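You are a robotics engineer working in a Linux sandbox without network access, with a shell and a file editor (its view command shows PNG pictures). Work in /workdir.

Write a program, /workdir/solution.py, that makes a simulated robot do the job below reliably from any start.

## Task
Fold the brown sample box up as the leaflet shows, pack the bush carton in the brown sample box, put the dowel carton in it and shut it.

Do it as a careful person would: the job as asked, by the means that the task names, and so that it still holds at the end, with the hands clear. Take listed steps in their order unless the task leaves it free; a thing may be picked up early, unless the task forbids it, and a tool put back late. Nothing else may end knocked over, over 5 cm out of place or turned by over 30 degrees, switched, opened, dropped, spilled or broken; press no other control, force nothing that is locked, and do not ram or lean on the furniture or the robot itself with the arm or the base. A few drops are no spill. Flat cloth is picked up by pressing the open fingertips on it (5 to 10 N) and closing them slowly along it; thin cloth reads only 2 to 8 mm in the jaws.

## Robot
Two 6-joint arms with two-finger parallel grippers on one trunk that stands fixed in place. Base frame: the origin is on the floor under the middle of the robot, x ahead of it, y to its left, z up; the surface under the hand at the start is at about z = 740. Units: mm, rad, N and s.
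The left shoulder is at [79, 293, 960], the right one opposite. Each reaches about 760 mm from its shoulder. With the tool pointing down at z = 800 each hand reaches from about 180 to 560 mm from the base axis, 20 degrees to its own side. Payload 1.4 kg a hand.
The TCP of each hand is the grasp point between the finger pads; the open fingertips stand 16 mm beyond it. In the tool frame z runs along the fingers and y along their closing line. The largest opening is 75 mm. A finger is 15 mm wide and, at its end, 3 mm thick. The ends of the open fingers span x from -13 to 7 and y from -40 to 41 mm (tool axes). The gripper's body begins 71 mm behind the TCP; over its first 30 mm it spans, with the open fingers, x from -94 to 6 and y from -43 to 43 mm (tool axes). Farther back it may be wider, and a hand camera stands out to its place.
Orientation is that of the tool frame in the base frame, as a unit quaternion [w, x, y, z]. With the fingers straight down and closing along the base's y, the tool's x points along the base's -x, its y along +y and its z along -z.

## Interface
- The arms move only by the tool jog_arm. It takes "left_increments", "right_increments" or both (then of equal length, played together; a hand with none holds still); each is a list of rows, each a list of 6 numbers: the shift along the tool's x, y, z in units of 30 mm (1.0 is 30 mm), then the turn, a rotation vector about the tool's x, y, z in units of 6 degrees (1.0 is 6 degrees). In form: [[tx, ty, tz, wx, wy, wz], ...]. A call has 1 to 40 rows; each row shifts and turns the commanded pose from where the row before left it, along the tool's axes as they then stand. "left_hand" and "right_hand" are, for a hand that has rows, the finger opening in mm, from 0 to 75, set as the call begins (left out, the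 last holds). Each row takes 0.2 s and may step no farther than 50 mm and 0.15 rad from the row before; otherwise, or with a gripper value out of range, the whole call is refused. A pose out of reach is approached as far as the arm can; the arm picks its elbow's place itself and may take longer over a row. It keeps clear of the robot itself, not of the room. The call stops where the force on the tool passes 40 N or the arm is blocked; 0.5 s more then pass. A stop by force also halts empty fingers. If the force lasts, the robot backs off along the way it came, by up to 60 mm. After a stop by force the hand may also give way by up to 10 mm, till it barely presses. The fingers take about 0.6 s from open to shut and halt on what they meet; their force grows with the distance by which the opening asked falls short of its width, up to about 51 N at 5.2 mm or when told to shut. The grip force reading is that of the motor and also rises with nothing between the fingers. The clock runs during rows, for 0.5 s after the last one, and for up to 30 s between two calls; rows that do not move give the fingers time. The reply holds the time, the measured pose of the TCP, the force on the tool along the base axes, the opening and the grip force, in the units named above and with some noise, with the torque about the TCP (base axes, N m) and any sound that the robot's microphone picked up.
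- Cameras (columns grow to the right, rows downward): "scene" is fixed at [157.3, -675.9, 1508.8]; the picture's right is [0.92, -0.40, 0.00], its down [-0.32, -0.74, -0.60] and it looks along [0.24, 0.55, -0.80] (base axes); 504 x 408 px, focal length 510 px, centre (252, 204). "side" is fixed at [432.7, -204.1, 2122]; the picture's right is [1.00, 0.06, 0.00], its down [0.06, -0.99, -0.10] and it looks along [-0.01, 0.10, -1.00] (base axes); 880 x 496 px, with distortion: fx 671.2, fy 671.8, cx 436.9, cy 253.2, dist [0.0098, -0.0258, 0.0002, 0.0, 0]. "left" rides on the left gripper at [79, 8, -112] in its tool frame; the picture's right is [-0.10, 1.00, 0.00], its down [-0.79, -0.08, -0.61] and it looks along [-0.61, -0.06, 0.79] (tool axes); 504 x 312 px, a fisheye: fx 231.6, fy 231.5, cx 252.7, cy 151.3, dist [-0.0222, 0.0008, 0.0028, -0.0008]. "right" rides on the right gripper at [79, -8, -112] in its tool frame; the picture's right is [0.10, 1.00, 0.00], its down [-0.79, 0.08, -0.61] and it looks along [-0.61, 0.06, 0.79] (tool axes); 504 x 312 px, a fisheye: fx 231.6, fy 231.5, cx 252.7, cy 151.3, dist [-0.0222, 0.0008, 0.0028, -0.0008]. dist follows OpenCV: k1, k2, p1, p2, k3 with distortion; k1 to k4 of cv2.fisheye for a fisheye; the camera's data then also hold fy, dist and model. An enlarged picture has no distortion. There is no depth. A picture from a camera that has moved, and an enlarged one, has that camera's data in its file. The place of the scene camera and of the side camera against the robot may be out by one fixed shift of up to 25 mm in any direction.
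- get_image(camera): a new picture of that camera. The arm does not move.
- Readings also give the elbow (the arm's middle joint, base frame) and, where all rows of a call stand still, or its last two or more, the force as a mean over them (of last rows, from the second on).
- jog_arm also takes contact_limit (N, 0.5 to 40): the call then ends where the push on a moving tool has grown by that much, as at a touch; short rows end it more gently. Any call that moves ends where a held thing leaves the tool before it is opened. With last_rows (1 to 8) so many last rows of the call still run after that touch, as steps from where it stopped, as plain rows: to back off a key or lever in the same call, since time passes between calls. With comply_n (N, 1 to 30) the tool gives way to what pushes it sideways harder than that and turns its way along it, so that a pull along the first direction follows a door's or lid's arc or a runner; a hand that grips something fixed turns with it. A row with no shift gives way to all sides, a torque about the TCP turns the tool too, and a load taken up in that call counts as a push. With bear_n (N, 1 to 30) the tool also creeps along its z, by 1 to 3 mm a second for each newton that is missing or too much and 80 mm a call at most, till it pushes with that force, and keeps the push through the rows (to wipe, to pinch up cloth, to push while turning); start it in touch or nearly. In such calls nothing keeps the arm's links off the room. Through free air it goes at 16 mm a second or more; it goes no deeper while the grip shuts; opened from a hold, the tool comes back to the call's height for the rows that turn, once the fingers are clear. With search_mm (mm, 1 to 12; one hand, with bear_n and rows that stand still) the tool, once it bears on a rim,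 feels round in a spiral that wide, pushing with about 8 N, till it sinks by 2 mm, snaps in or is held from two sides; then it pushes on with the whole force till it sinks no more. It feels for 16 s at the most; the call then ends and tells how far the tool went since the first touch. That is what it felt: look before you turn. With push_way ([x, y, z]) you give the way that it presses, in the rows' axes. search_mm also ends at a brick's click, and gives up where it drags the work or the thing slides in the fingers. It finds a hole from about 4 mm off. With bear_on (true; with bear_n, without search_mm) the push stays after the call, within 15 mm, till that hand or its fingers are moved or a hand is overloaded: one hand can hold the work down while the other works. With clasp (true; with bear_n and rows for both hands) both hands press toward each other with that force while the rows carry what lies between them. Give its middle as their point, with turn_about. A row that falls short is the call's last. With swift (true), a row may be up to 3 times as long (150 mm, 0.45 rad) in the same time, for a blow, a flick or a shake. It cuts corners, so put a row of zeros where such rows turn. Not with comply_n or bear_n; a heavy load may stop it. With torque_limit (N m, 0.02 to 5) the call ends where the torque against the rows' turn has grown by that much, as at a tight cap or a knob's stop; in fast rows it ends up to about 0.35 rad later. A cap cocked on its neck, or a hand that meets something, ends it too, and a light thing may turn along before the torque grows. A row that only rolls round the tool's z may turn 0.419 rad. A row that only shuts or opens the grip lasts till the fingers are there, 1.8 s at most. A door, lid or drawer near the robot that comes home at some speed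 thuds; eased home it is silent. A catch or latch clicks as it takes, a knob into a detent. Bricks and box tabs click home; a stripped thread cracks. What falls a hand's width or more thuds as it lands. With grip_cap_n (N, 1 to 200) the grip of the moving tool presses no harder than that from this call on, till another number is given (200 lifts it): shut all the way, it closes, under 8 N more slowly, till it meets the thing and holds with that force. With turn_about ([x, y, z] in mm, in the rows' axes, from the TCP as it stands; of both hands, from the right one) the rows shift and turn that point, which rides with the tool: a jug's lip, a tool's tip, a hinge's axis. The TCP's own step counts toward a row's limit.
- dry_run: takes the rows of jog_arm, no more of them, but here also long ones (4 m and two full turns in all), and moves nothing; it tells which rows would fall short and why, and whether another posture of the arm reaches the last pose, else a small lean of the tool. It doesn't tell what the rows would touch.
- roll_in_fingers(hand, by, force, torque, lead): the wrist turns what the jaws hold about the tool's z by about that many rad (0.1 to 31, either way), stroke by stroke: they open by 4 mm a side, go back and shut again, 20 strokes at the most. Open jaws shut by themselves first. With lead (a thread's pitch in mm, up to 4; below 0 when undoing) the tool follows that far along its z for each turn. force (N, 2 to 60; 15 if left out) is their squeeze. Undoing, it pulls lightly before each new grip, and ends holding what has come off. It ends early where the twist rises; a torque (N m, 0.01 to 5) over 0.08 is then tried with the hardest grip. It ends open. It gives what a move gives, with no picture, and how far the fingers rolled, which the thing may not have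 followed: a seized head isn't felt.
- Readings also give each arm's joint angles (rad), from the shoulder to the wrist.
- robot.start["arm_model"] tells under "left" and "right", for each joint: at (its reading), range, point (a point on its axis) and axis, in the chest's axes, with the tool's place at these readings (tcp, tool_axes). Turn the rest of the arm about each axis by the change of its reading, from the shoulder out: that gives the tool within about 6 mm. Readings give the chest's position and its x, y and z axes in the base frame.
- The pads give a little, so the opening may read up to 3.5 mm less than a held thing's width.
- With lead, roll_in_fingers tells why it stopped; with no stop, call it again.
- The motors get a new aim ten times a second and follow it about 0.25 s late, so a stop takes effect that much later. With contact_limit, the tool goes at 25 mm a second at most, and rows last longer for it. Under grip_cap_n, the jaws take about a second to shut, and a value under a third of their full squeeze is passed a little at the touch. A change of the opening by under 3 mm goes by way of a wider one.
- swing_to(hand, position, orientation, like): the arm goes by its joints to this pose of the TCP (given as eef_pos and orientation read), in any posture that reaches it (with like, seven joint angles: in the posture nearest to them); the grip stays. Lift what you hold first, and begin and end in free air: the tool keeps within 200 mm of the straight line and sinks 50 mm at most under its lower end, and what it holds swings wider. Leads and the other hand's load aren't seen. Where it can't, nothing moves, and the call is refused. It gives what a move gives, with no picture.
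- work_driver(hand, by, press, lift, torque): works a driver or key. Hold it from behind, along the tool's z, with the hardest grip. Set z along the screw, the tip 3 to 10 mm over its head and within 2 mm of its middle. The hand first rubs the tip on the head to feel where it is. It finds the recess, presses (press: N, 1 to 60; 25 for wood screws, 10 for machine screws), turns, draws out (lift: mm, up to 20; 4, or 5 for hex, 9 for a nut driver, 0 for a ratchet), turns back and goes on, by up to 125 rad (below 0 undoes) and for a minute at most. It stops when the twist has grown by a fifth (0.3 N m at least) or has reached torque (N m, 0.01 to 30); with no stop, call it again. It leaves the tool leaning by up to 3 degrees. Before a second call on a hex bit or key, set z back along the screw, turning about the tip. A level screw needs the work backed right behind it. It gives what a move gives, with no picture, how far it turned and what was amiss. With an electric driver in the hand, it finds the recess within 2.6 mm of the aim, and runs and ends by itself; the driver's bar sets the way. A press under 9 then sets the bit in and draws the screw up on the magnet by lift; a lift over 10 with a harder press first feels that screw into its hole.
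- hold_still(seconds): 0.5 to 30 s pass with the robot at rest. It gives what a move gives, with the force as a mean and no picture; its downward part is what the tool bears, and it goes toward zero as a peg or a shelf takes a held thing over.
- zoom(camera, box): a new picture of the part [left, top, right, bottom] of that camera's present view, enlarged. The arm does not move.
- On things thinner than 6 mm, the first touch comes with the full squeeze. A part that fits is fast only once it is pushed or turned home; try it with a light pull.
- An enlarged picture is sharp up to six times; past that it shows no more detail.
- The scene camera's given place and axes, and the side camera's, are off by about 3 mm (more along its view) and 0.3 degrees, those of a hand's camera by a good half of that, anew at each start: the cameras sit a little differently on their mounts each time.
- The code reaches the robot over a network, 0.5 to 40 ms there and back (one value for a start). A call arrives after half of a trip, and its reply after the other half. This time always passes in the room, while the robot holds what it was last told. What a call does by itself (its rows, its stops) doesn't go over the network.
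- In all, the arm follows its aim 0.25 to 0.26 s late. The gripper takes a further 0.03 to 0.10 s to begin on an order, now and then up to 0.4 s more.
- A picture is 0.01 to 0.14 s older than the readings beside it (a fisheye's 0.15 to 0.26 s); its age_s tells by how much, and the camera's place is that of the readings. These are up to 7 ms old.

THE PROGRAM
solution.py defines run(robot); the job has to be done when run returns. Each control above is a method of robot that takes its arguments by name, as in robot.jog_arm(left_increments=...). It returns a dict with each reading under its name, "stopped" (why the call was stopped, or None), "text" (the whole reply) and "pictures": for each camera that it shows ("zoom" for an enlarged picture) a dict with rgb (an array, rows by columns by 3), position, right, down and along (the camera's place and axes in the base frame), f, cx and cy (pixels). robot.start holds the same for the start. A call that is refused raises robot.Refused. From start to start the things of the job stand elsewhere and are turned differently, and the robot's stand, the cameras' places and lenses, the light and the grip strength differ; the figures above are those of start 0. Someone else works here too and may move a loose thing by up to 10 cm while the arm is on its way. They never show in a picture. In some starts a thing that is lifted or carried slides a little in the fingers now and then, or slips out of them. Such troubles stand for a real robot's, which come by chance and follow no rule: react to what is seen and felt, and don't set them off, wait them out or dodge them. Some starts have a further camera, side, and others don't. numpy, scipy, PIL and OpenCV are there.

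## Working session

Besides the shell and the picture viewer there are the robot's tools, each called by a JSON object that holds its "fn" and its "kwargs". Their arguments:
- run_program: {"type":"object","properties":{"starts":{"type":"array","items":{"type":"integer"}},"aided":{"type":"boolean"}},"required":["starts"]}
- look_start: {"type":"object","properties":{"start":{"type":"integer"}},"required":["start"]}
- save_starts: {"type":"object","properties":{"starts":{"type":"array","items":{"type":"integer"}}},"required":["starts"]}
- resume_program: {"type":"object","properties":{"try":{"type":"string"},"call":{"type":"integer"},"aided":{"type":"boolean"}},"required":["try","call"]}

Start 0 reads:
time_s: 0.0
left_eef_pos: [357.4, 165.0, 951.1]
left_orientation: [-0.002, 0.002, 1.0, -0.004]
left_force: [-0.1, 1.0, -1.0]
left_wrist_torque: [-0.01, 0.03, 0.01]
left_width: 75.0
left_gripper_force: 0.2
left_joint angles: [0.374, 0.37, 0.0, 1.499, 1.274, 1.562, 0.37]
left_elbow: [168.0, 258.1, 1206.1]
right_eef_pos: [255.5, -98.0, 1019.6]
right_orientation: [0.002, -0.001, 1.0, 0.0]
right_force: [-0.6, 0.6, -0.3]
right_wrist_torque: [-0.01, 0.02, 0.02]
right_width: 75.0
right_gripper_force: 0.1
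right_joint angles: [0.702, 0.168, 0.0, 1.485, 1.487, 1.573, 0.7]
right_elbow: [109.1, -259.0, 1220.0]
chest position: [-0.1, 0.1, 960.1]
chest axes: [[1.0, -0.0004, 0.0], [0.0004, 1.0, 0.0], [0.0, 0.0, 1.0]]
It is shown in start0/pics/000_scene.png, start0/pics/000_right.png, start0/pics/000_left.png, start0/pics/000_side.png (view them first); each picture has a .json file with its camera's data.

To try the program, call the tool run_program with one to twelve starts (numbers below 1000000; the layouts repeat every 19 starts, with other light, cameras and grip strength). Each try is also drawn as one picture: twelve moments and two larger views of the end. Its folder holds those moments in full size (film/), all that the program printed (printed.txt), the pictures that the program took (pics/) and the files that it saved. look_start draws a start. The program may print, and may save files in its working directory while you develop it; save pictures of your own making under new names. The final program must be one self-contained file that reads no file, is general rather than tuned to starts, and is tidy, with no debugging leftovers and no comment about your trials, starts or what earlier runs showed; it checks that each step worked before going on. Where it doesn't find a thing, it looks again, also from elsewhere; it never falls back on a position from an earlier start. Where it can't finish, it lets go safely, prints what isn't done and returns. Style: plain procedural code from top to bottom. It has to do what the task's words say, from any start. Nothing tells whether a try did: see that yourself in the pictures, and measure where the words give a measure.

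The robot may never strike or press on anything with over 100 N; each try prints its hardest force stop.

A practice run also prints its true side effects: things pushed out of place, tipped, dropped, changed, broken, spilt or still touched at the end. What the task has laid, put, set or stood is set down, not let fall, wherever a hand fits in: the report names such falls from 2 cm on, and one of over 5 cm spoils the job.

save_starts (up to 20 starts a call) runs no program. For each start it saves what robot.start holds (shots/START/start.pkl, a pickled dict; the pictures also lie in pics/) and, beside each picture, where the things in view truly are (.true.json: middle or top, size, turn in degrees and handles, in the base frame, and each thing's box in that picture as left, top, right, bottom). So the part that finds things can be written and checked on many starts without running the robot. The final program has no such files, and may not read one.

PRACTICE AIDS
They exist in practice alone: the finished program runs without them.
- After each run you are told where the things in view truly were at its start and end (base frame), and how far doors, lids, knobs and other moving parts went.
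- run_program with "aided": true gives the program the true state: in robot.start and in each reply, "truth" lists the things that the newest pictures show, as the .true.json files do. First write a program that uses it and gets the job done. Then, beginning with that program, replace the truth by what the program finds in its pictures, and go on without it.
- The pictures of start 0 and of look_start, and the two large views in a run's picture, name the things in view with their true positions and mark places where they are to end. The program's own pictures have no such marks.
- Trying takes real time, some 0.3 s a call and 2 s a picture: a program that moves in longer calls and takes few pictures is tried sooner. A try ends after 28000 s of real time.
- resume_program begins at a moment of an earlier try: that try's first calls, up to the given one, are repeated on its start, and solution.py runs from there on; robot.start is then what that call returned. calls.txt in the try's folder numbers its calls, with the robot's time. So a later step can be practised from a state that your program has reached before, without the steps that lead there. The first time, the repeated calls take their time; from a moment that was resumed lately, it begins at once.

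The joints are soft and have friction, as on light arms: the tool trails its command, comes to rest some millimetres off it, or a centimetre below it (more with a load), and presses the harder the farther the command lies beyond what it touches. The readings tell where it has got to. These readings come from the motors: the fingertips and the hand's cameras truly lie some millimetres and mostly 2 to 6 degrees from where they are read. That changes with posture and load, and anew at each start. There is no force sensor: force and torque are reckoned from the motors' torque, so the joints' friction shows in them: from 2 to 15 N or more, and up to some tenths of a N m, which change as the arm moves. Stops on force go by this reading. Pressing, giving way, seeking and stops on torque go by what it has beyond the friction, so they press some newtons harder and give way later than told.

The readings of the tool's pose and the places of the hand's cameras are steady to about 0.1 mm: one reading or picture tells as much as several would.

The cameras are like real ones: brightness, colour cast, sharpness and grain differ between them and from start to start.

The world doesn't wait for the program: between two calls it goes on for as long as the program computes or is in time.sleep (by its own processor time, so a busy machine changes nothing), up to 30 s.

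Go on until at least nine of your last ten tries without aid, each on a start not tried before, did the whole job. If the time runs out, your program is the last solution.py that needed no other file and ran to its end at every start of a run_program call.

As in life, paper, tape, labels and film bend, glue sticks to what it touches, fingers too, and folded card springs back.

```bash
cd /workdir; ls -laR . | head -100; cat start0/pics/*.json
```

```text
.:
total 16
drwxr-xr-x  4 agent agent 4096 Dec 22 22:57 .
drwxr-xr-x 22 root  root  4096 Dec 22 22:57 ..
drwxr-xr-x  2 agent agent 4096 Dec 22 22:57 pics
drwxr-xr-x  3 agent agent 4096 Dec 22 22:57 start0

./pics:
total 8
drwxr-xr-x 2 agent agent 4096 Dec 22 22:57 .
drwxr-xr-x 4 agent agent 4096 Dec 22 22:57 ..

./start0:
total 12
drwxr-xr-x 3 agent agent 4096 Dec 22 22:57 .
drwxr-xr-x 4 agent agent 4096 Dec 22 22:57 ..
drwxr-xr-x 2 agent agent 4096 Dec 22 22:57 pics

./start0/pics:
total 1236
drwxr-xr-x 2 agent agent   4096 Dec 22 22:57 .
drwxr-xr-x 3 agent agent   4096 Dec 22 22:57 ..
-rw-r--r-- 1 agent agent    273 Jan  1  1970 000_left.json
-rw-r--r-- 1 agent agent 245263 Jan  1  1970 000_left.png
-rw-r--r-- 1 agent agent    270 Jan  1  1970 000_right.json
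-rw-r--r-- 1 agent agent 228340 Jan  1  1970 000_right.png
-rw-r--r-- 1 agent agent    197 Jan  1  1970 000_scene.json
-rw-r--r-- 1 agent agent 287934 Jan  1  1970 000_scene.png
-rw-r--r-- 1 agent agent    271 Jan  1  1970 000_side.json
-rw-r--r-- 1 agent agent 474269 Jan  1  1970 000_side.png
{"position": [279.0, 174.3, 1063.6], "right": [0.1017, 0.9948, -0.0065], "down": [0.7897, -0.0768, 0.6086], "along": [0.605, -0.067, -0.7935], "f": 231.6, "cx": 252.7, "cy": 151.3, "fy": 231.5, "dist": [-0.0222, 0.0008, 0.0028, -0.0008], "model": "fisheye", "age_s": 0.235}{"position": [176.9, -106.0, 1132.0], "right": [-0.0984, 0.9952, 0.0006], "down": [0.7847, 0.0772, 0.615], "along": [0.612, 0.061, -0.7885], "f": 231.6, "cx": 252.7, "cy": 151.3, "fy": 231.5, "dist": [-0.0222, 0.0008, 0.0028, -0.0008], "model": "fisheye", "age_s": 0.16}{"position": [157.3, -675.9, 1508.8], "right": [0.9185, -0.3954, 0.0], "down": [-0.3174, -0.7373, -0.5963], "along": [0.2358, 0.5477, -0.8028], "f": 509.7, "cx": 252.0, "cy": 204.0, "age_s": 0.042}{"position": [432.7, -204.1, 2122.0], "right": [0.9984, 0.0571, 0.0], "down": [0.0568, -0.9935, -0.0985], "along": [-0.0056, 0.0983, -0.9951], "f": 671.2, "cx": 436.9, "cy": 253.2, "fy": 671.8, "dist": [0.0098, -0.0258, 0.0002, 0.0, 0], "model": "radial", "age_s": 0.035}
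```

View /workdir/start0/pics/000_scene.png

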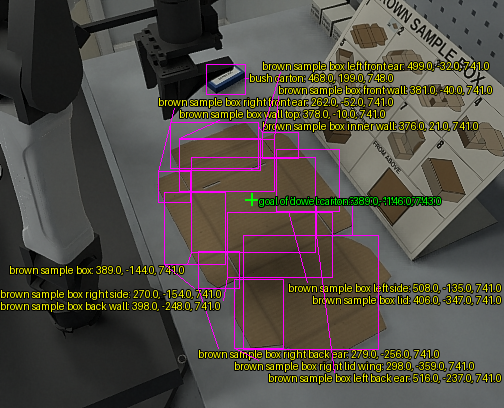

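View /workdir/start0/pics/000_right.png

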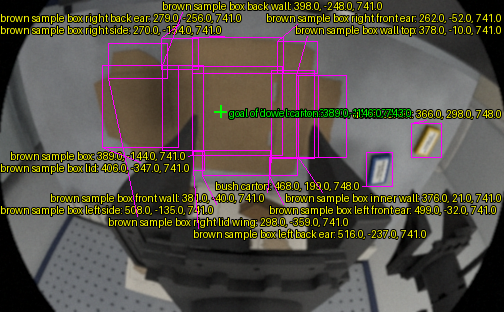

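View /workdir/start0/pics/000_left.png

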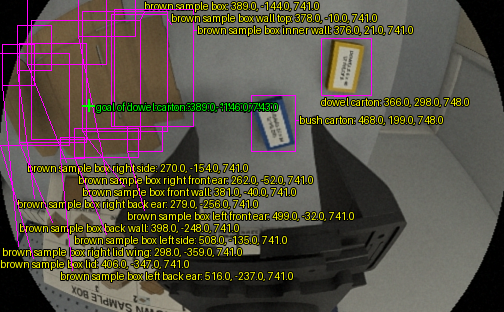

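View /workdir/start0/pics/000_side.png

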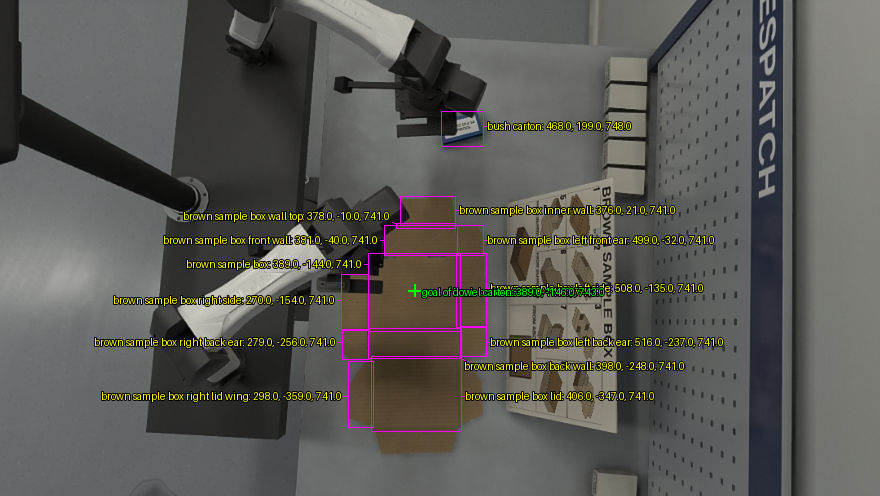

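{"fn": "save_starts", "kwargs": {"starts": [0,1,2,3,4,5,6,7,8,9,10,11,12,13,14,15,16,17,18]}}

```text
shots/0: start.pkl, pics/000_scene.true.json, pics/000_right.true.json, pics/000_left.true.json, pics/000_side.true.json
shots/1: start.pkl, pics/000_scene.true.json, pics/000_right.true.json, pics/000_left.true.json, pics/000_side.true.json
shots/2: start.pkl, pics/000_scene.true.json, pics/000_right.true.json, pics/000_left.true.json, pics/000_side.true.json
shots/3: start.pkl, pics/000_scene.true.json, pics/000_right.true.json, pics/000_left.true.json, pics/000_side.true.json
shots/4: start.pkl, pics/000_scene.true.json, pics/000_right.true.json, pics/000_left.true.json, pics/000_side.true.json
shots/5: start.pkl, pics/000_scene.true.json, pics/000_right.true.json, pics/000_left.true.json, pics/000_side.true.json
shots/6: start.pkl, pics/000_scene.true.json, pics/000_right.true.json, pics/000_left.true.json, pics/000_side.true.json
shots/7: start.pkl, pics/000_scene.true.json, pics/000_right.true.json, pics/000_left.true.json, pics/000_side.true.json
shots/8: start.pkl, pics/000_scene.true.json, pics/000_right.true.json, pics/000_left.true.json, pics/000_side.true.json
shots/9: start.pkl, pics/000_scene.true.json, pics/000_right.true.json, pics/000_left.true.json, pics/000_side.true.json
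shots/10: start.pkl, pics/000_scene.true.json, pics/000_right.true.json, pics/000_left.true.json, pics/000_side.true.json
shots/11: start.pkl, pics/000_scene.true.json, pics/000_right.true.json, pics/000_left.true.json, pics/000_side.true.json
shots/12: start.pkl, pics/000_scene.true.json, pics/000_right.true.json, pics/000_left.true.json, pics/000_side.true.json
shots/13: start.pkl, pics/000_scene.true.json, pics/000_right.true.json, pics/000_left.true.json, pics/000_side.true.json
shots/14: start.pkl, pics/000_scene.true.json, pics/000_right.true.json, pics/000_left.true.json, pics/000_side.true.json
shots/15: start.pkl, pics/000_scene.true.json, pics/000_right.true.json, pics/000_left.true.json, pics/000_side.true.json
shots/16: start.pkl, pics/000_scene.true.json, pics/000_right.true.json, pics/000_left.true.json, pics/000_side.true.json
shots/17: start.pkl, pics/000_scene.true.json, pics/000_right.true.json, pics/000_left.true.json, pics/000_side.true.json
shots/18: start.pkl, pics/000_scene.true.json, pics/000_right.true.json, pics/000_left.true.json, pics/000_side.true.json
```

```bash
cd /workdir; nproc; free -g; python3 -c "import sys,cv2,numpy,scipy;print(sys.version,cv2.__version__,numpy.__version__,scipy.__version__)"; pip list 2>/dev/null | head -50
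```

```text
2
               total        used        free      shared  buff/cache   available
Mem:               3           0           3           0           0           3
Swap:              0           0           0
3.13.15 (main, Aug  5 2026, 12:25:43) [GCC 15.3.0] 4.12.0 2.3.5 1.16.1
```

```bash
cd /workdir; ls shots/0 shots/0/pics; cat shots/0/pics/000_side.true.json; echo; python3 -c "
import pickle
s=pickle.load(open('shots/0/start.pkl','rb'))
for k,v in s.items():
    if k=='pictures':
        for c,p in v.items(): print(c,{a:(b if a!='rgb' else b.shape) for a,b in p.items()})
    else: print(k,':',v)
"
```

```text
shots/0:
pics
start.pkl

shots/0/pics:
000_left.json
000_left.png
000_left.true.json
000_right.json
000_right.png
000_right.true.json
000_scene.json
000_scene.png
000_scene.true.json
000_side.json
000_side.png
000_side.true.json
{"time_s": 0.0, "things": [{"name": "brown sample box", "centre": [389.0, -144.0, 741.0], "size": [183.0, 153.0, 3.0], "yaw": -175.0, "tilt": 0, "foot_top_z": [740.0, 743.0], "box": [368, 253, 460, 331]}, {"name": "bush carton", "centre": [468.0, 199.0, 748.0], "size": [85.0, 48.0, 17.0], "yaw": 18.0, "tilt": 0, "foot_top_z": [740.0, 757.0], "box": [441, 111, 483, 146]}, {"name": "brown sample box inside", "top": [389.0, -146.0, 743.0], "size": [156.0, 116.0], "yaw": -175.0}, {"name": "dowel carton", "centre": [366.0, 298.0, 748.0], "size": [75.0, 46.0, 17.0], "yaw": -1.0, "tilt": 0, "foot_top_z": [740.0, 757.0]}, {"name": "brown sample box inner wall", "centre": [376.0, 21.0, 741.0], "handles": [[374.0, 40.0, 741.0]], "moves": "turns", "axis": [1.0, 0.08, 0.0], "pivot": [378.0, -6.0, 741.0], "now": -0.0, "shut_open": [90.0, 0.0], "box": [400, 196, 455, 225]}, {"name": "brown sample box wall top", "centre": [378.0, -10.0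, 741.0], "moves": "turns", "axis": [1.0, 0.08, 0.0], "pivot": [378.0, -13.0, 741.0], "now": -0.0, "shut_open": [90.0, 0.0], "box": [396, 223, 455, 228]}, {"name": "brown sample box right side", "centre": [270.0, -154.0, 741.0], "moves": "turns", "axis": [-0.08, 1.0, 0.0], "pivot": [298.0, -152.0, 741.0], "now": -0.0, "shut_open": [90.0, 0.0], "box": [341, 274, 368, 330]}, {"name": "brown sample box right front ear", "centre": [262.0, -52.0, 741.0], "handles": [[265.0, -29.0, 741.0]], "moves": "turns", "axis": [1.0, 0.08, 0.0], "pivot": [264.0, -81.0, 741.0], "now": -0.0, "shut_open": [90.0, 0.0]}, {"name": "brown sample box front wall", "centre": [381.0, -40.0, 741.0], "moves": "turns", "axis": [1.0, 0.08, 0.0], "pivot": [383.0, -68.0, 741.0], "now": -0.0, "shut_open": [90.0, 0.0], "box": [384, 225, 457, 255]}, {"name": "brown sample box right back ear", "centre": [279.0, -256.0, 741.0], "handles": [[285.0, -278.0, 741.0]], "moves": "turns", "axis": [-1.0, -0.08, 0.0], "pivot": [276.0, -227.0, 741.0], "now": 0.0, "shut_open": [90.0, 0.0], "box": [342, 329, 368, 359]}, {"name": "brown sample box left front ear", "centre": [499.0, -32.0, 741.0], "handles": [[487.0, -11.0, 741.0]], "moves": "turns", "axis": [1.0, 0.08, 0.0], "pivot": [503.0, -62.0, 741.0], "now": -0.0, "shut_open": [90.0, 0.0], "box": [457, 225, 483, 255]}, {"name": "brown sample box back wall", "centre": [398.0, -248.0, 741.0], "moves": "turns", "axis": [-1.0, -0.08, 0.0], "pivot": [395.0, -221.0, 741.0], "now": -0.0, "shut_open": [90.0, 0.0], "box": [368, 328, 460, 358]}, {"name": "brown sample box left side", "centre": [508.0, -135.0, 741.0], "moves": "turns", "axis": [0.08, -1.0, 0.0], "pivot": [480.0, -137.0, 741.0], "now": -0.0, "shut_open": [90.0, 0.0], "box": [456, 253, 486, 327]}, {"name": "brown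 sample box right lid wing", "centre": [298.0, -359.0, 741.0], "handles": [[282.0, -374.0, 741.0]], "moves": "turns", "axis": [-0.08, 1.0, 0.0], "pivot": [319.0, -354.0, 741.0], "now": 0.0, "shut_open": [90.0, 0.0], "box": [348, 361, 373, 427]}, {"name": "brown sample box lid", "centre": [406.0, -347.0, 741.0], "moves": "turns", "axis": [-1.0, -0.08, 0.0], "pivot": [400.0, -275.0, 741.0], "now": 0.0, "shut_open": [90.0, 0.0], "box": [371, 356, 461, 431]}, {"name": "brown sample box left back ear", "centre": [516.0, -237.0, 741.0], "handles": [[507.0, -260.0, 741.0]], "moves": "turns", "axis": [-1.0, -0.08, 0.0], "pivot": [515.0, -208.0, 741.0], "now": 0.0, "shut_open": [90.0, 0.0], "box": [461, 326, 486, 356]}]}
stopped : None
text : time_s: 0.0
left_eef_pos: [357.4, 165.0, 951.1]
left_orientation: [-0.002, 0.002, 1.0, -0.004]
left_force: [-0.1, 1.0, -1.0]
left_wrist_torque: [-0.01, 0.03, 0.01]
left_width: 75.0
left_gripper_force: 0.2
left_joint angles: [0.374, 0.37, 0.0, 1.499, 1.274, 1.562, 0.37]
left_elbow: [168.0, 258.1, 1206.1]
right_eef_pos: [255.5, -98.0, 1019.6]
right_orientation: [0.002, -0.001, 1.0, 0.0]
right_force: [-0.6, 0.6, -0.3]
right_wrist_torque: [-0.01, 0.02, 0.02]
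right_width: 75.0
right_gripper_force: 0.1
right_joint angles: [0.702, 0.168, 0.0, 1.485, 1.487, 1.573, 0.7]
right_elbow: [109.1, -259.0, 1220.0]
chest position: [-0.1, 0.1, 960.1]
chest axes: [[1.0, -0.0004, 0.0], [0.0004, 1.0, 0.0], [0.0, 0.0, 1.0]]
time_s : 0.0
left_eef_pos : [357.4, 165.0, 951.1]
left_orientation : [-0.002, 0.002, 1.0, -0.004]
left_force : [-0.1, 1.0, -1.0]
left_wrist_torque : [-0.01, 0.03, 0.01]
left_width : 75.0
left_gripper_force : 0.2
left_joint angles : [0.374, 0.37, 0.0, 1.499, 1.274, 1.562, 0.37]
left_elbow : [168.0, 258.1, 1206.1]
right_eef_pos : [255.5, -98.0, 1019.6]
right_orientation : [0.002, -0.001, 1.0, 0.0]
right_force : [-0.6, 0.6, -0.3]
right_wrist_torque : [-0.01, 0.02, 0.02]
right_width : 75.0
right_gripper_force : 0.1
right_joint angles : [0.702, 0.168, 0.0, 1.485, 1.487, 1.573, 0.7]
right_elbow : [109.1, -259.0, 1220.0]
chest position : [-0.1, 0.1, 960.1]
chest axes : [[1.0, -0.0004, 0.0], [0.0004, 1.0, 0.0], [0.0, 0.0, 1.0]]
scene {'position': array([ 157.3, -675.9, 1508.8]), 'right': array([ 0.9185, -0.3954,  0.    ]), 'down': array([-0.3174, -0.7373, -0.5963]), 'along': array([ 0.2358,  0.5477, -0.8028]), 'f': 509.7, 'cx': 252.0, 'cy': 204.0, 'age_s': 0.042, 'rgb': (408, 504, 3)}
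right {'position': array([ 176.9, -106. , 1132. ]), 'right': array([-9.840e-02,  9.952e-01,  6.000e-04]), 'down': array([0.7847, 0.0772, 0.615 ]), 'along': array([ 0.612 ,  0.061 , -0.7885]), 'f': 231.6, 'cx': 252.7, 'cy': 151.3, 'fy': 231.5, 'dist': array([-0.0222,  0.0008,  0.0028, -0.0008]), 'model': 'fisheye', 'age_s': 0.16, 'rgb': (312, 504, 3)}
left {'position': array([ 279. ,  174.3, 1063.6]), 'right': array([ 0.1017,  0.9948, -0.0065]), 'down': array([ 0.7897, -0.0768,  0.6086]), 'along': array([ 0.605 , -0.067 , -0.7935]), 'f': 231.6, 'cx': 252.7, 'cy': 151.3, 'fy': 231.5, 'dist': array([-0.0222,  0.0008,  0.0028, -0.0008]), 'model': 'fisheye', 'age_s': 0.235, 'rgb': (312, 504, 3)}
side {'position': array([ 432.7, -204.1, 2122. ]), 'right': array([0.9984, 0.0571, 0.    ]), 'down': array([ 0.0568, -0.9935, -0.0985]), 'along': array([-0.0056,  0.0983, -0.9951]), 'f': 671.2, 'cx': 436.9, 'cy': 253.2, 'fy': 671.8, 'dist': array([ 0.0098, -0.0258,  0.0002,  0.    ,  0.    ]), 'model': 'radial', 'age_s': 0.035, 'rgb': (496, 880, 3)}
arm_model : {'left': {'at': [0.37298, 0.37053, 0.0, 1.49924, 1.27357, 1.56207, 0.36949], 'range': [[-2.58309, 3.01942], [-1.53589, 2.05949], [0.0, 0.0], [0.03491, 3.05433], [-1.53589, 1.53589], [0.03491, 3.10669], [-2.05949, 2.05949]], 'point': [[60.0, 300.0, -40.9], [78.6, 292.7, 0.0], [78.6, 292.7, 0.0], [167.7, 257.9, 246.1], [402.2, 166.1, 231.2], [438.8, 151.8, 157.2], [401.9, 165.9, 121.9]], 'axis': [[0.0, 0.0, -1.0], [0.3643, 0.9313, 0.0], [0.0, 0.0, 0.0], [0.3643, 0.9313, 0.0], [0.3643, 0.9313, 0.0], [0.9313, -0.3643, -0.0018], [0.0049, 0.0075, 1.0]], 'slides': [False, False, False, False, False, False, False], 'tcp': [357.2, 165.1, -8.8], 'tool_axes': [[-1.0, 0.0034, 0.0049], [0.0033, 1.0, -0.0075], [-0.0049, -0.0075, -1.0]]}, 'right':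 {'at': [0.70232, 0.16685, 0.0, 1.48545, 1.48685, 1.57307, 0.70058], 'range': [[-2.58309, 3.01942], [-1.53589, 2.05949], [0.0, 0.0], [0.03491, 3.05433], [-1.53589, 1.53589], [0.03491, 3.10669], [-2.05949, 2.05949]], 'point': [[60.0, -300.0, -40.9], [75.3, -287.1, 0.0], [75.3, -287.1, 0.0], [108.7, -258.7, 260.3], [298.8, -97.8, 300.2], [329.1, -72.2, 226.3], [299.1, -97.8, 190.9]], 'axis': [[0.0, 0.0, 1.0], [-0.646, 0.7633, 0.0], [0.0, 0.0, 0.0], [-0.646, 0.7633, 0.0], [-0.646, 0.7633, 0.0], [-0.7633, -0.646, -0.0023], [0.0033, -0.0003, -1.0]], 'slides': [False, False, False, False, False, False, False], 'tcp': [255.5, -97.9, 59.7], 'tool_axes': [[-1.0, -0.0018, -0.0033], [-0.0018, 1.0, -0.0003], [0.0033, -0.0003, -1.0]]}}
```

```bash
cd /workdir; mkdir -p dev/v; cat > dev/sheet.py <<'E'
import pickle,sys,numpy as np,cv2
def load(i): return pickle.load(open(f'/workdir/shots/{i}/start.pkl','rb'))
if __name__=='__main__':
    for cam,n in (('scene',4),('side',3)):
        ims=[]
        for i in range(19):
            s=load(i)
            if cam in s['pictures']:
                im=s['pictures'][cam]['rgb'][:,:,::-1].copy()
                cv2.putText(im,str(i),(5,25),0,0.9,(0,0,255),2)
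                ims.append(im)
        print(cam,[im.shape for im in ims])
        H=max(i.shape[0] for i in ims);W=max(i.shape[1] for i in ims)
        ims=[cv2.copyMakeBorder(i,0,H-i.shape[0],0,W-i.shape[1],0) for i in ims]
        while len(ims)%n: ims.append(np.zeros_like(ims[0]))
        cv2.imwrite(f'/workdir/dev/v/all_{cam}.png',np.vstack([np.hstack(ims[k:k+n]) for k in range(0,len(ims),n)]))
E
python3 dev/sheet.py; python3 - <<'E'
import json,pickle,glob
for i in range(19):
    T={}
    for f in glob.glob(f'/workdir/shots/{i}/pics/*.true.json'):
        for t in json.load(open(f))['things']: T[t['name']]=t
    s=pickle.load(open(f'/workdir/shots/{i}/start.pkl','rb'))
    print(i,list(s['pictures']),s['left_eef_pos'],s['right_eef_pos'],s['chest position'],s['pictures']['scene']['position'])
    for n,t in T.items():
        if 'size' in t: print('   ',n,t.get('centre',t.get('top')),t['size'],t['yaw'])
E
```

```text
scene [(408, 504, 3), (408, 504, 3), (408, 504, 3), (408, 504, 3), (408, 504, 3), (408, 504, 3), (408, 504, 3), (408, 504, 3), (408, 504, 3), (408, 504, 3), (408, 504, 3), (408, 504, 3), (408, 504, 3), (408, 504, 3), (408, 504, 3), (408, 504, 3), (408, 504, 3), (408, 504, 3), (408, 504, 3)]
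side [(496, 880, 3), (496, 880, 3), (496, 880, 3), (496, 880, 3), (496, 880, 3), (496, 880, 3), (496, 880, 3), (496, 880, 3), (496, 880, 3), (496, 880, 3), (496, 880, 3), (496, 880, 3), (496, 880, 3), (496, 880, 3), (496, 880, 3), (496, 880, 3), (496, 880, 3), (496, 880, 3), (496, 880, 3)]
0 ['scene', 'right', 'left', 'side'] [357.4, 165.0, 951.1] [255.5, -98.0, 1019.6] [-0.1, 0.1, 960.1] [ 157.3 -675.9 1508.8]
    brown sample box [389.0, -144.0, 741.0] [183.0, 153.0, 3.0] -175.0
    bush carton [468.0, 199.0, 748.0] [85.0, 48.0, 17.0] 18.0
    brown sample box inside [389.0, -146.0, 743.0] [156.0, 116.0] -175.0
    dowel carton [366.0, 298.0, 748.0] [75.0, 46.0, 17.0] -1.0
1 ['scene', 'right', 'left', 'side'] [371.7, 456.7, 949.9] [219.9, -506.1, 1001.1] [-0.1, 0.0, 959.9] [ 714.  1032.7 1641.5]
    brown sample box [443.0, -338.0, 741.0] [183.0, 153.0, 3.0] 164.0
    bush carton [623.0, 146.0, 748.0] [85.0, 48.0, 17.0] -106.0
    brown sample box inside [443.0, -340.0, 743.0] [156.0, 116.0] 164.0
    dowel carton [435.0, 76.0, 748.0] [75.0, 46.0, 17.0] -172.0
2 ['scene', 'right', 'left', 'side'] [267.1, 454.8, 997.6] [290.2, -161.8, 981.6] [-0.0, 0.0, 960.0] [ 154.   476.5 1675.8]
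    brown sample box [294.0, -165.0, 741.0] [183.0, 153.0, 3.0] -157.0
    bush carton [613.0, 251.0, 748.0] [85.0, 48.0, 17.0] -139.0
    brown sample box inside [294.0, -167.0, 743.0] [156.0, 116.0] -157.0
    dowel carton [513.0, 175.0, 748.0] [75.0, 46.0, 17.0] 87.0
3 ['scene', 'right', 'left', 'side'] [263.1, 465.3, 999.0] [307.8, -131.2, 976.3] [0.1, -0.1, 959.9] [  -86.5 -1031.1  1564.7]
    brown sample box [352.0, -135.0, 741.0] [183.0, 153.0, 3.0] 167.0
    bush carton [612.0, 173.0, 748.0] [85.0, 48.0, 17.0] -75.0
    brown sample box inside [351.0, -136.0, 743.0] [156.0, 116.0] 167.0
    dowel carton [439.0, 100.0, 748.0] [75.0, 46.0, 17.0] -34.0
4 ['scene', 'right', 'left', 'side'] [318.0, 99.3, 951.4] [378.1, -183.7, 950.0] [-0.1, -0.1, 960.1] [ 170.3 -791.1 1445.4]
    brown sample box [424.0, -219.0, 741.0] [183.0, 153.0, 3.0] -177.0
    bush carton [618.0, 111.0, 748.0] [85.0, 48.0, 17.0] 9.0
    brown sample box inside [424.0, -221.0, 743.0] [156.0, 116.0] -177.0
    dowel carton [452.0, 284.0, 748.0] [75.0, 46.0, 17.0] -49.0
5 ['scene', 'right', 'left', 'side'] [290.8, 418.4, 996.3] [327.3, -221.5, 974.6] [0.0, -0.2, 960.2] [ -34.8 -782.3 1392. ]
    brown sample box [363.0, -188.0, 741.0] [183.0, 153.0, 3.0] 159.0
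    bush carton [588.0, 42.0, 748.0] [85.0, 48.0, 17.0] -2.0
    brown sample box inside [362.0, -189.0, 743.0] [156.0, 116.0] 159.0
    dowel carton [428.0, -23.0, 751.0] [75.0, 46.0, 17.0] -98.0
6 ['scene', 'right', 'left', 'side'] [238.3, 489.3, 1007.8] [281.4, -433.9, 992.3] [0.0, -0.1, 960.1] [ 162.2  587.6 1618.9]
    brown sample box [452.0, -60.0, 741.0] [183.0, 153.0, 3.0] 153.0
    bush carton [542.0, 210.0, 748.0] [85.0, 48.0, 17.0] 35.0
    brown sample box inside [452.0, -61.0, 743.0] [156.0, 116.0] 153.0
    dowel carton [517.0, 302.0, 748.0] [75.0, 46.0, 17.0] -172.0
7 ['scene', 'right', 'left', 'side'] [298.4, 399.1, 949.2] [316.6, -235.3, 1005.9] [0.0, -0.1, 960.1] [-422.4  679.7 1544.7]
    brown sample box [374.0, -312.0, 741.0] [183.0, 153.0, 3.0] -167.0
    bush carton [687.0, 46.0, 748.0] [85.0, 48.0, 17.0] 159.0
    brown sample box inside [375.0, -314.0, 743.0] [156.0, 116.0] -167.0
    dowel carton [431.0, 225.0, 748.0] [75.0, 46.0, 17.0] 137.0
    box leaflet [666.0, -266.0, 873.0] [420.0, 193.0, 265.0] -85.0
8 ['scene', 'right', 'left', 'side'] [352.1, 243.7, 950.4] [263.7, -67.7, 1000.7] [0.1, -0.2, 960.1] [ 748.7 -482.1 1525.9]
    brown sample box [356.0, -63.0, 741.0] [183.0, 153.0, 3.0] -163.0
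    bush carton [461.0, 337.0, 748.0] [85.0, 48.0, 17.0] 80.0
    brown sample box inside [356.0, -65.0, 743.0] [156.0, 116.0] -163.0
    dowel carton [468.0, 195.0, 748.0] [75.0, 46.0, 17.0] -1.0
9 ['scene', 'right', 'left', 'side'] [290.6, 563.8, 950.5] [326.3, -73.7, 950.2] [-0.0, 0.1, 959.9] [ 600.6 -514.3 1658.6]
    brown sample box [319.0, -74.0, 741.0] [183.0, 153.0, 3.0] 158.0
    bush carton [435.0, 225.0, 748.0] [85.0, 48.0, 17.0] -29.0
    brown sample box inside [318.0, -76.0, 743.0] [156.0, 116.0] 158.0
    dowel carton [587.0, 306.0, 748.0] [75.0, 46.0, 17.0] -99.0
10 ['scene', 'right', 'left', 'side'] [270.7, 579.1, 952.7] [289.9, -413.7, 980.1] [-0.0, -0.0, 960.0] [ 206.   685.9 1600. ]
    brown sample box [472.0, -40.0, 741.0] [183.0, 153.0, 3.0] -177.0
    bush carton [472.0, 281.0, 748.0] [85.0, 48.0, 17.0] -159.0
    brown sample box inside [472.0, -42.0, 743.0] [156.0, 116.0] -177.0
    dowel carton [574.0, 402.0, 748.0] [75.0, 46.0, 17.0] -167.0
11 ['scene', 'right', 'left', 'side'] [291.3, 417.4, 987.6] [319.7, -229.7, 1021.6] [-0.0, 0.0, 960.1] [  66.7  444.7 1657.9]
    brown sample box [403.0, -283.0, 741.0] [183.0, 153.0, 3.0] -168.0
    bush carton [516.0, 273.0, 748.0] [85.0, 48.0, 17.0] 172.0
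    brown sample box inside [403.0, -284.0, 743.0] [156.0, 116.0] -168.0
    dowel carton [452.0, 110.0, 748.0] [75.0, 46.0, 17.0] 70.0
    box leaflet [669.0, -179.0, 873.0] [420.0, 193.0, 265.0] -91.0
12 ['scene', 'right', 'left', 'side'] [256.4, 473.8, 982.5] [361.7, -160.5, 950.7] [0.1, 0.1, 960.0] [ 750.1  711.5 1379.8]
    brown sample box [443.0, -142.0, 741.0] [183.0, 153.0, 3.0] -163.0
    bush carton [572.0, 167.0, 748.0] [85.0, 48.0, 17.0] 171.0
    brown sample box inside [444.0, -144.0, 743.0] [156.0, 116.0] -163.0
    dowel carton [322.0, 197.0, 748.0] [75.0, 46.0, 17.0] -34.0
13 ['scene', 'right', 'left', 'side'] [356.0, 488.5, 950.4] [343.0, -190.2, 950.7] [0.1, -0.0, 960.0] [ -405.4 -1126.   1990.3]
    brown sample box [360.0, -174.0, 741.0] [183.0, 153.0, 3.0] 163.0
    bush carton [451.0, 91.0, 748.0] [85.0, 48.0, 17.0] 111.0
    brown sample box inside [360.0, -176.0, 743.0] [156.0, 116.0] 163.0
    dowel carton [587.0, 146.0, 748.0] [75.0, 46.0, 17.0] -130.0
14 ['scene', 'right', 'left', 'side'] [298.5, 556.6, 952.3] [353.9, -491.3, 950.6] [-0.0, -0.1, 960.0] [ -20.8  522.  1627.4]
    brown sample box [411.0, -92.0, 741.0] [183.0, 153.0, 3.0] -162.0
    bush carton [638.0, 313.0, 748.0] [85.0, 48.0, 17.0] -8.0
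    brown sample box inside [412.0, -94.0, 743.0] [156.0, 116.0] -162.0
    dowel carton [485.0, 258.0, 748.0] [75.0, 46.0, 17.0] 49.0
15 ['scene', 'right', 'left', 'side'] [346.9, 493.5, 950.9] [286.0, -172.1, 1014.2] [-0.2, -0.0, 960.2] [ -42.2 -885.6 1656.2]
    brown sample box [425.0, -182.0, 741.0] [183.0, 153.0, 3.0] -12.0
    bush carton [401.0, 164.0, 748.0] [85.0, 48.0, 17.0] 53.0
    brown sample box inside [425.0, -181.0, 743.0] [156.0, 116.0] -12.0
    dowel carton [608.0, 138.0, 748.0] [75.0, 46.0, 17.0] -26.0
16 ['scene', 'right', 'left', 'side'] [318.8, 97.1, 951.6] [348.7, -182.7, 950.6] [-0.1, -0.2, 960.0] [ -162.9 -1041.5  1626.2]
    brown sample box [335.0, -211.0, 741.0] [183.0, 153.0, 3.0] 158.0
    bush carton [443.0, 118.0, 748.0] [85.0, 48.0, 17.0] -102.0
    brown sample box inside [335.0, -212.0, 743.0] [156.0, 116.0] 158.0
    dowel carton [605.0, 48.0, 748.0] [75.0, 46.0, 17.0] 36.0
17 ['scene', 'right', 'left', 'side'] [271.7, 447.9, 1003.2] [297.3, -153.3, 1011.0] [-0.1, -0.1, 960.0] [ 186.1  488.9 1664.7]
    brown sample box [346.0, -152.0, 741.0] [183.0, 153.0, 3.0] -156.0
    bush carton [570.0, 213.0, 748.0] [85.0, 48.0, 17.0] -19.0
    brown sample box inside [346.0, -153.0, 743.0] [156.0, 116.0] -156.0
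    dowel carton [610.0, 92.0, 748.0] [75.0, 46.0, 17.0] -178.0
18 ['scene', 'right', 'left', 'side'] [291.4, 420.6, 948.8] [338.4, -204.1, 950.7] [-0.2, -0.0, 959.9] [ -91.  -992.  1734.1]
    brown sample box [310.0, -222.0, 741.0] [183.0, 153.0, 3.0] 174.0
    bush carton [609.0, 148.0, 748.0] [85.0, 48.0, 17.0] -31.0
    brown sample box inside [310.0, -224.0, 743.0] [156.0, 116.0] 174.0
    dowel carton [449.0, 108.0, 748.0] [75.0, 46.0, 17.0] 160.0
```

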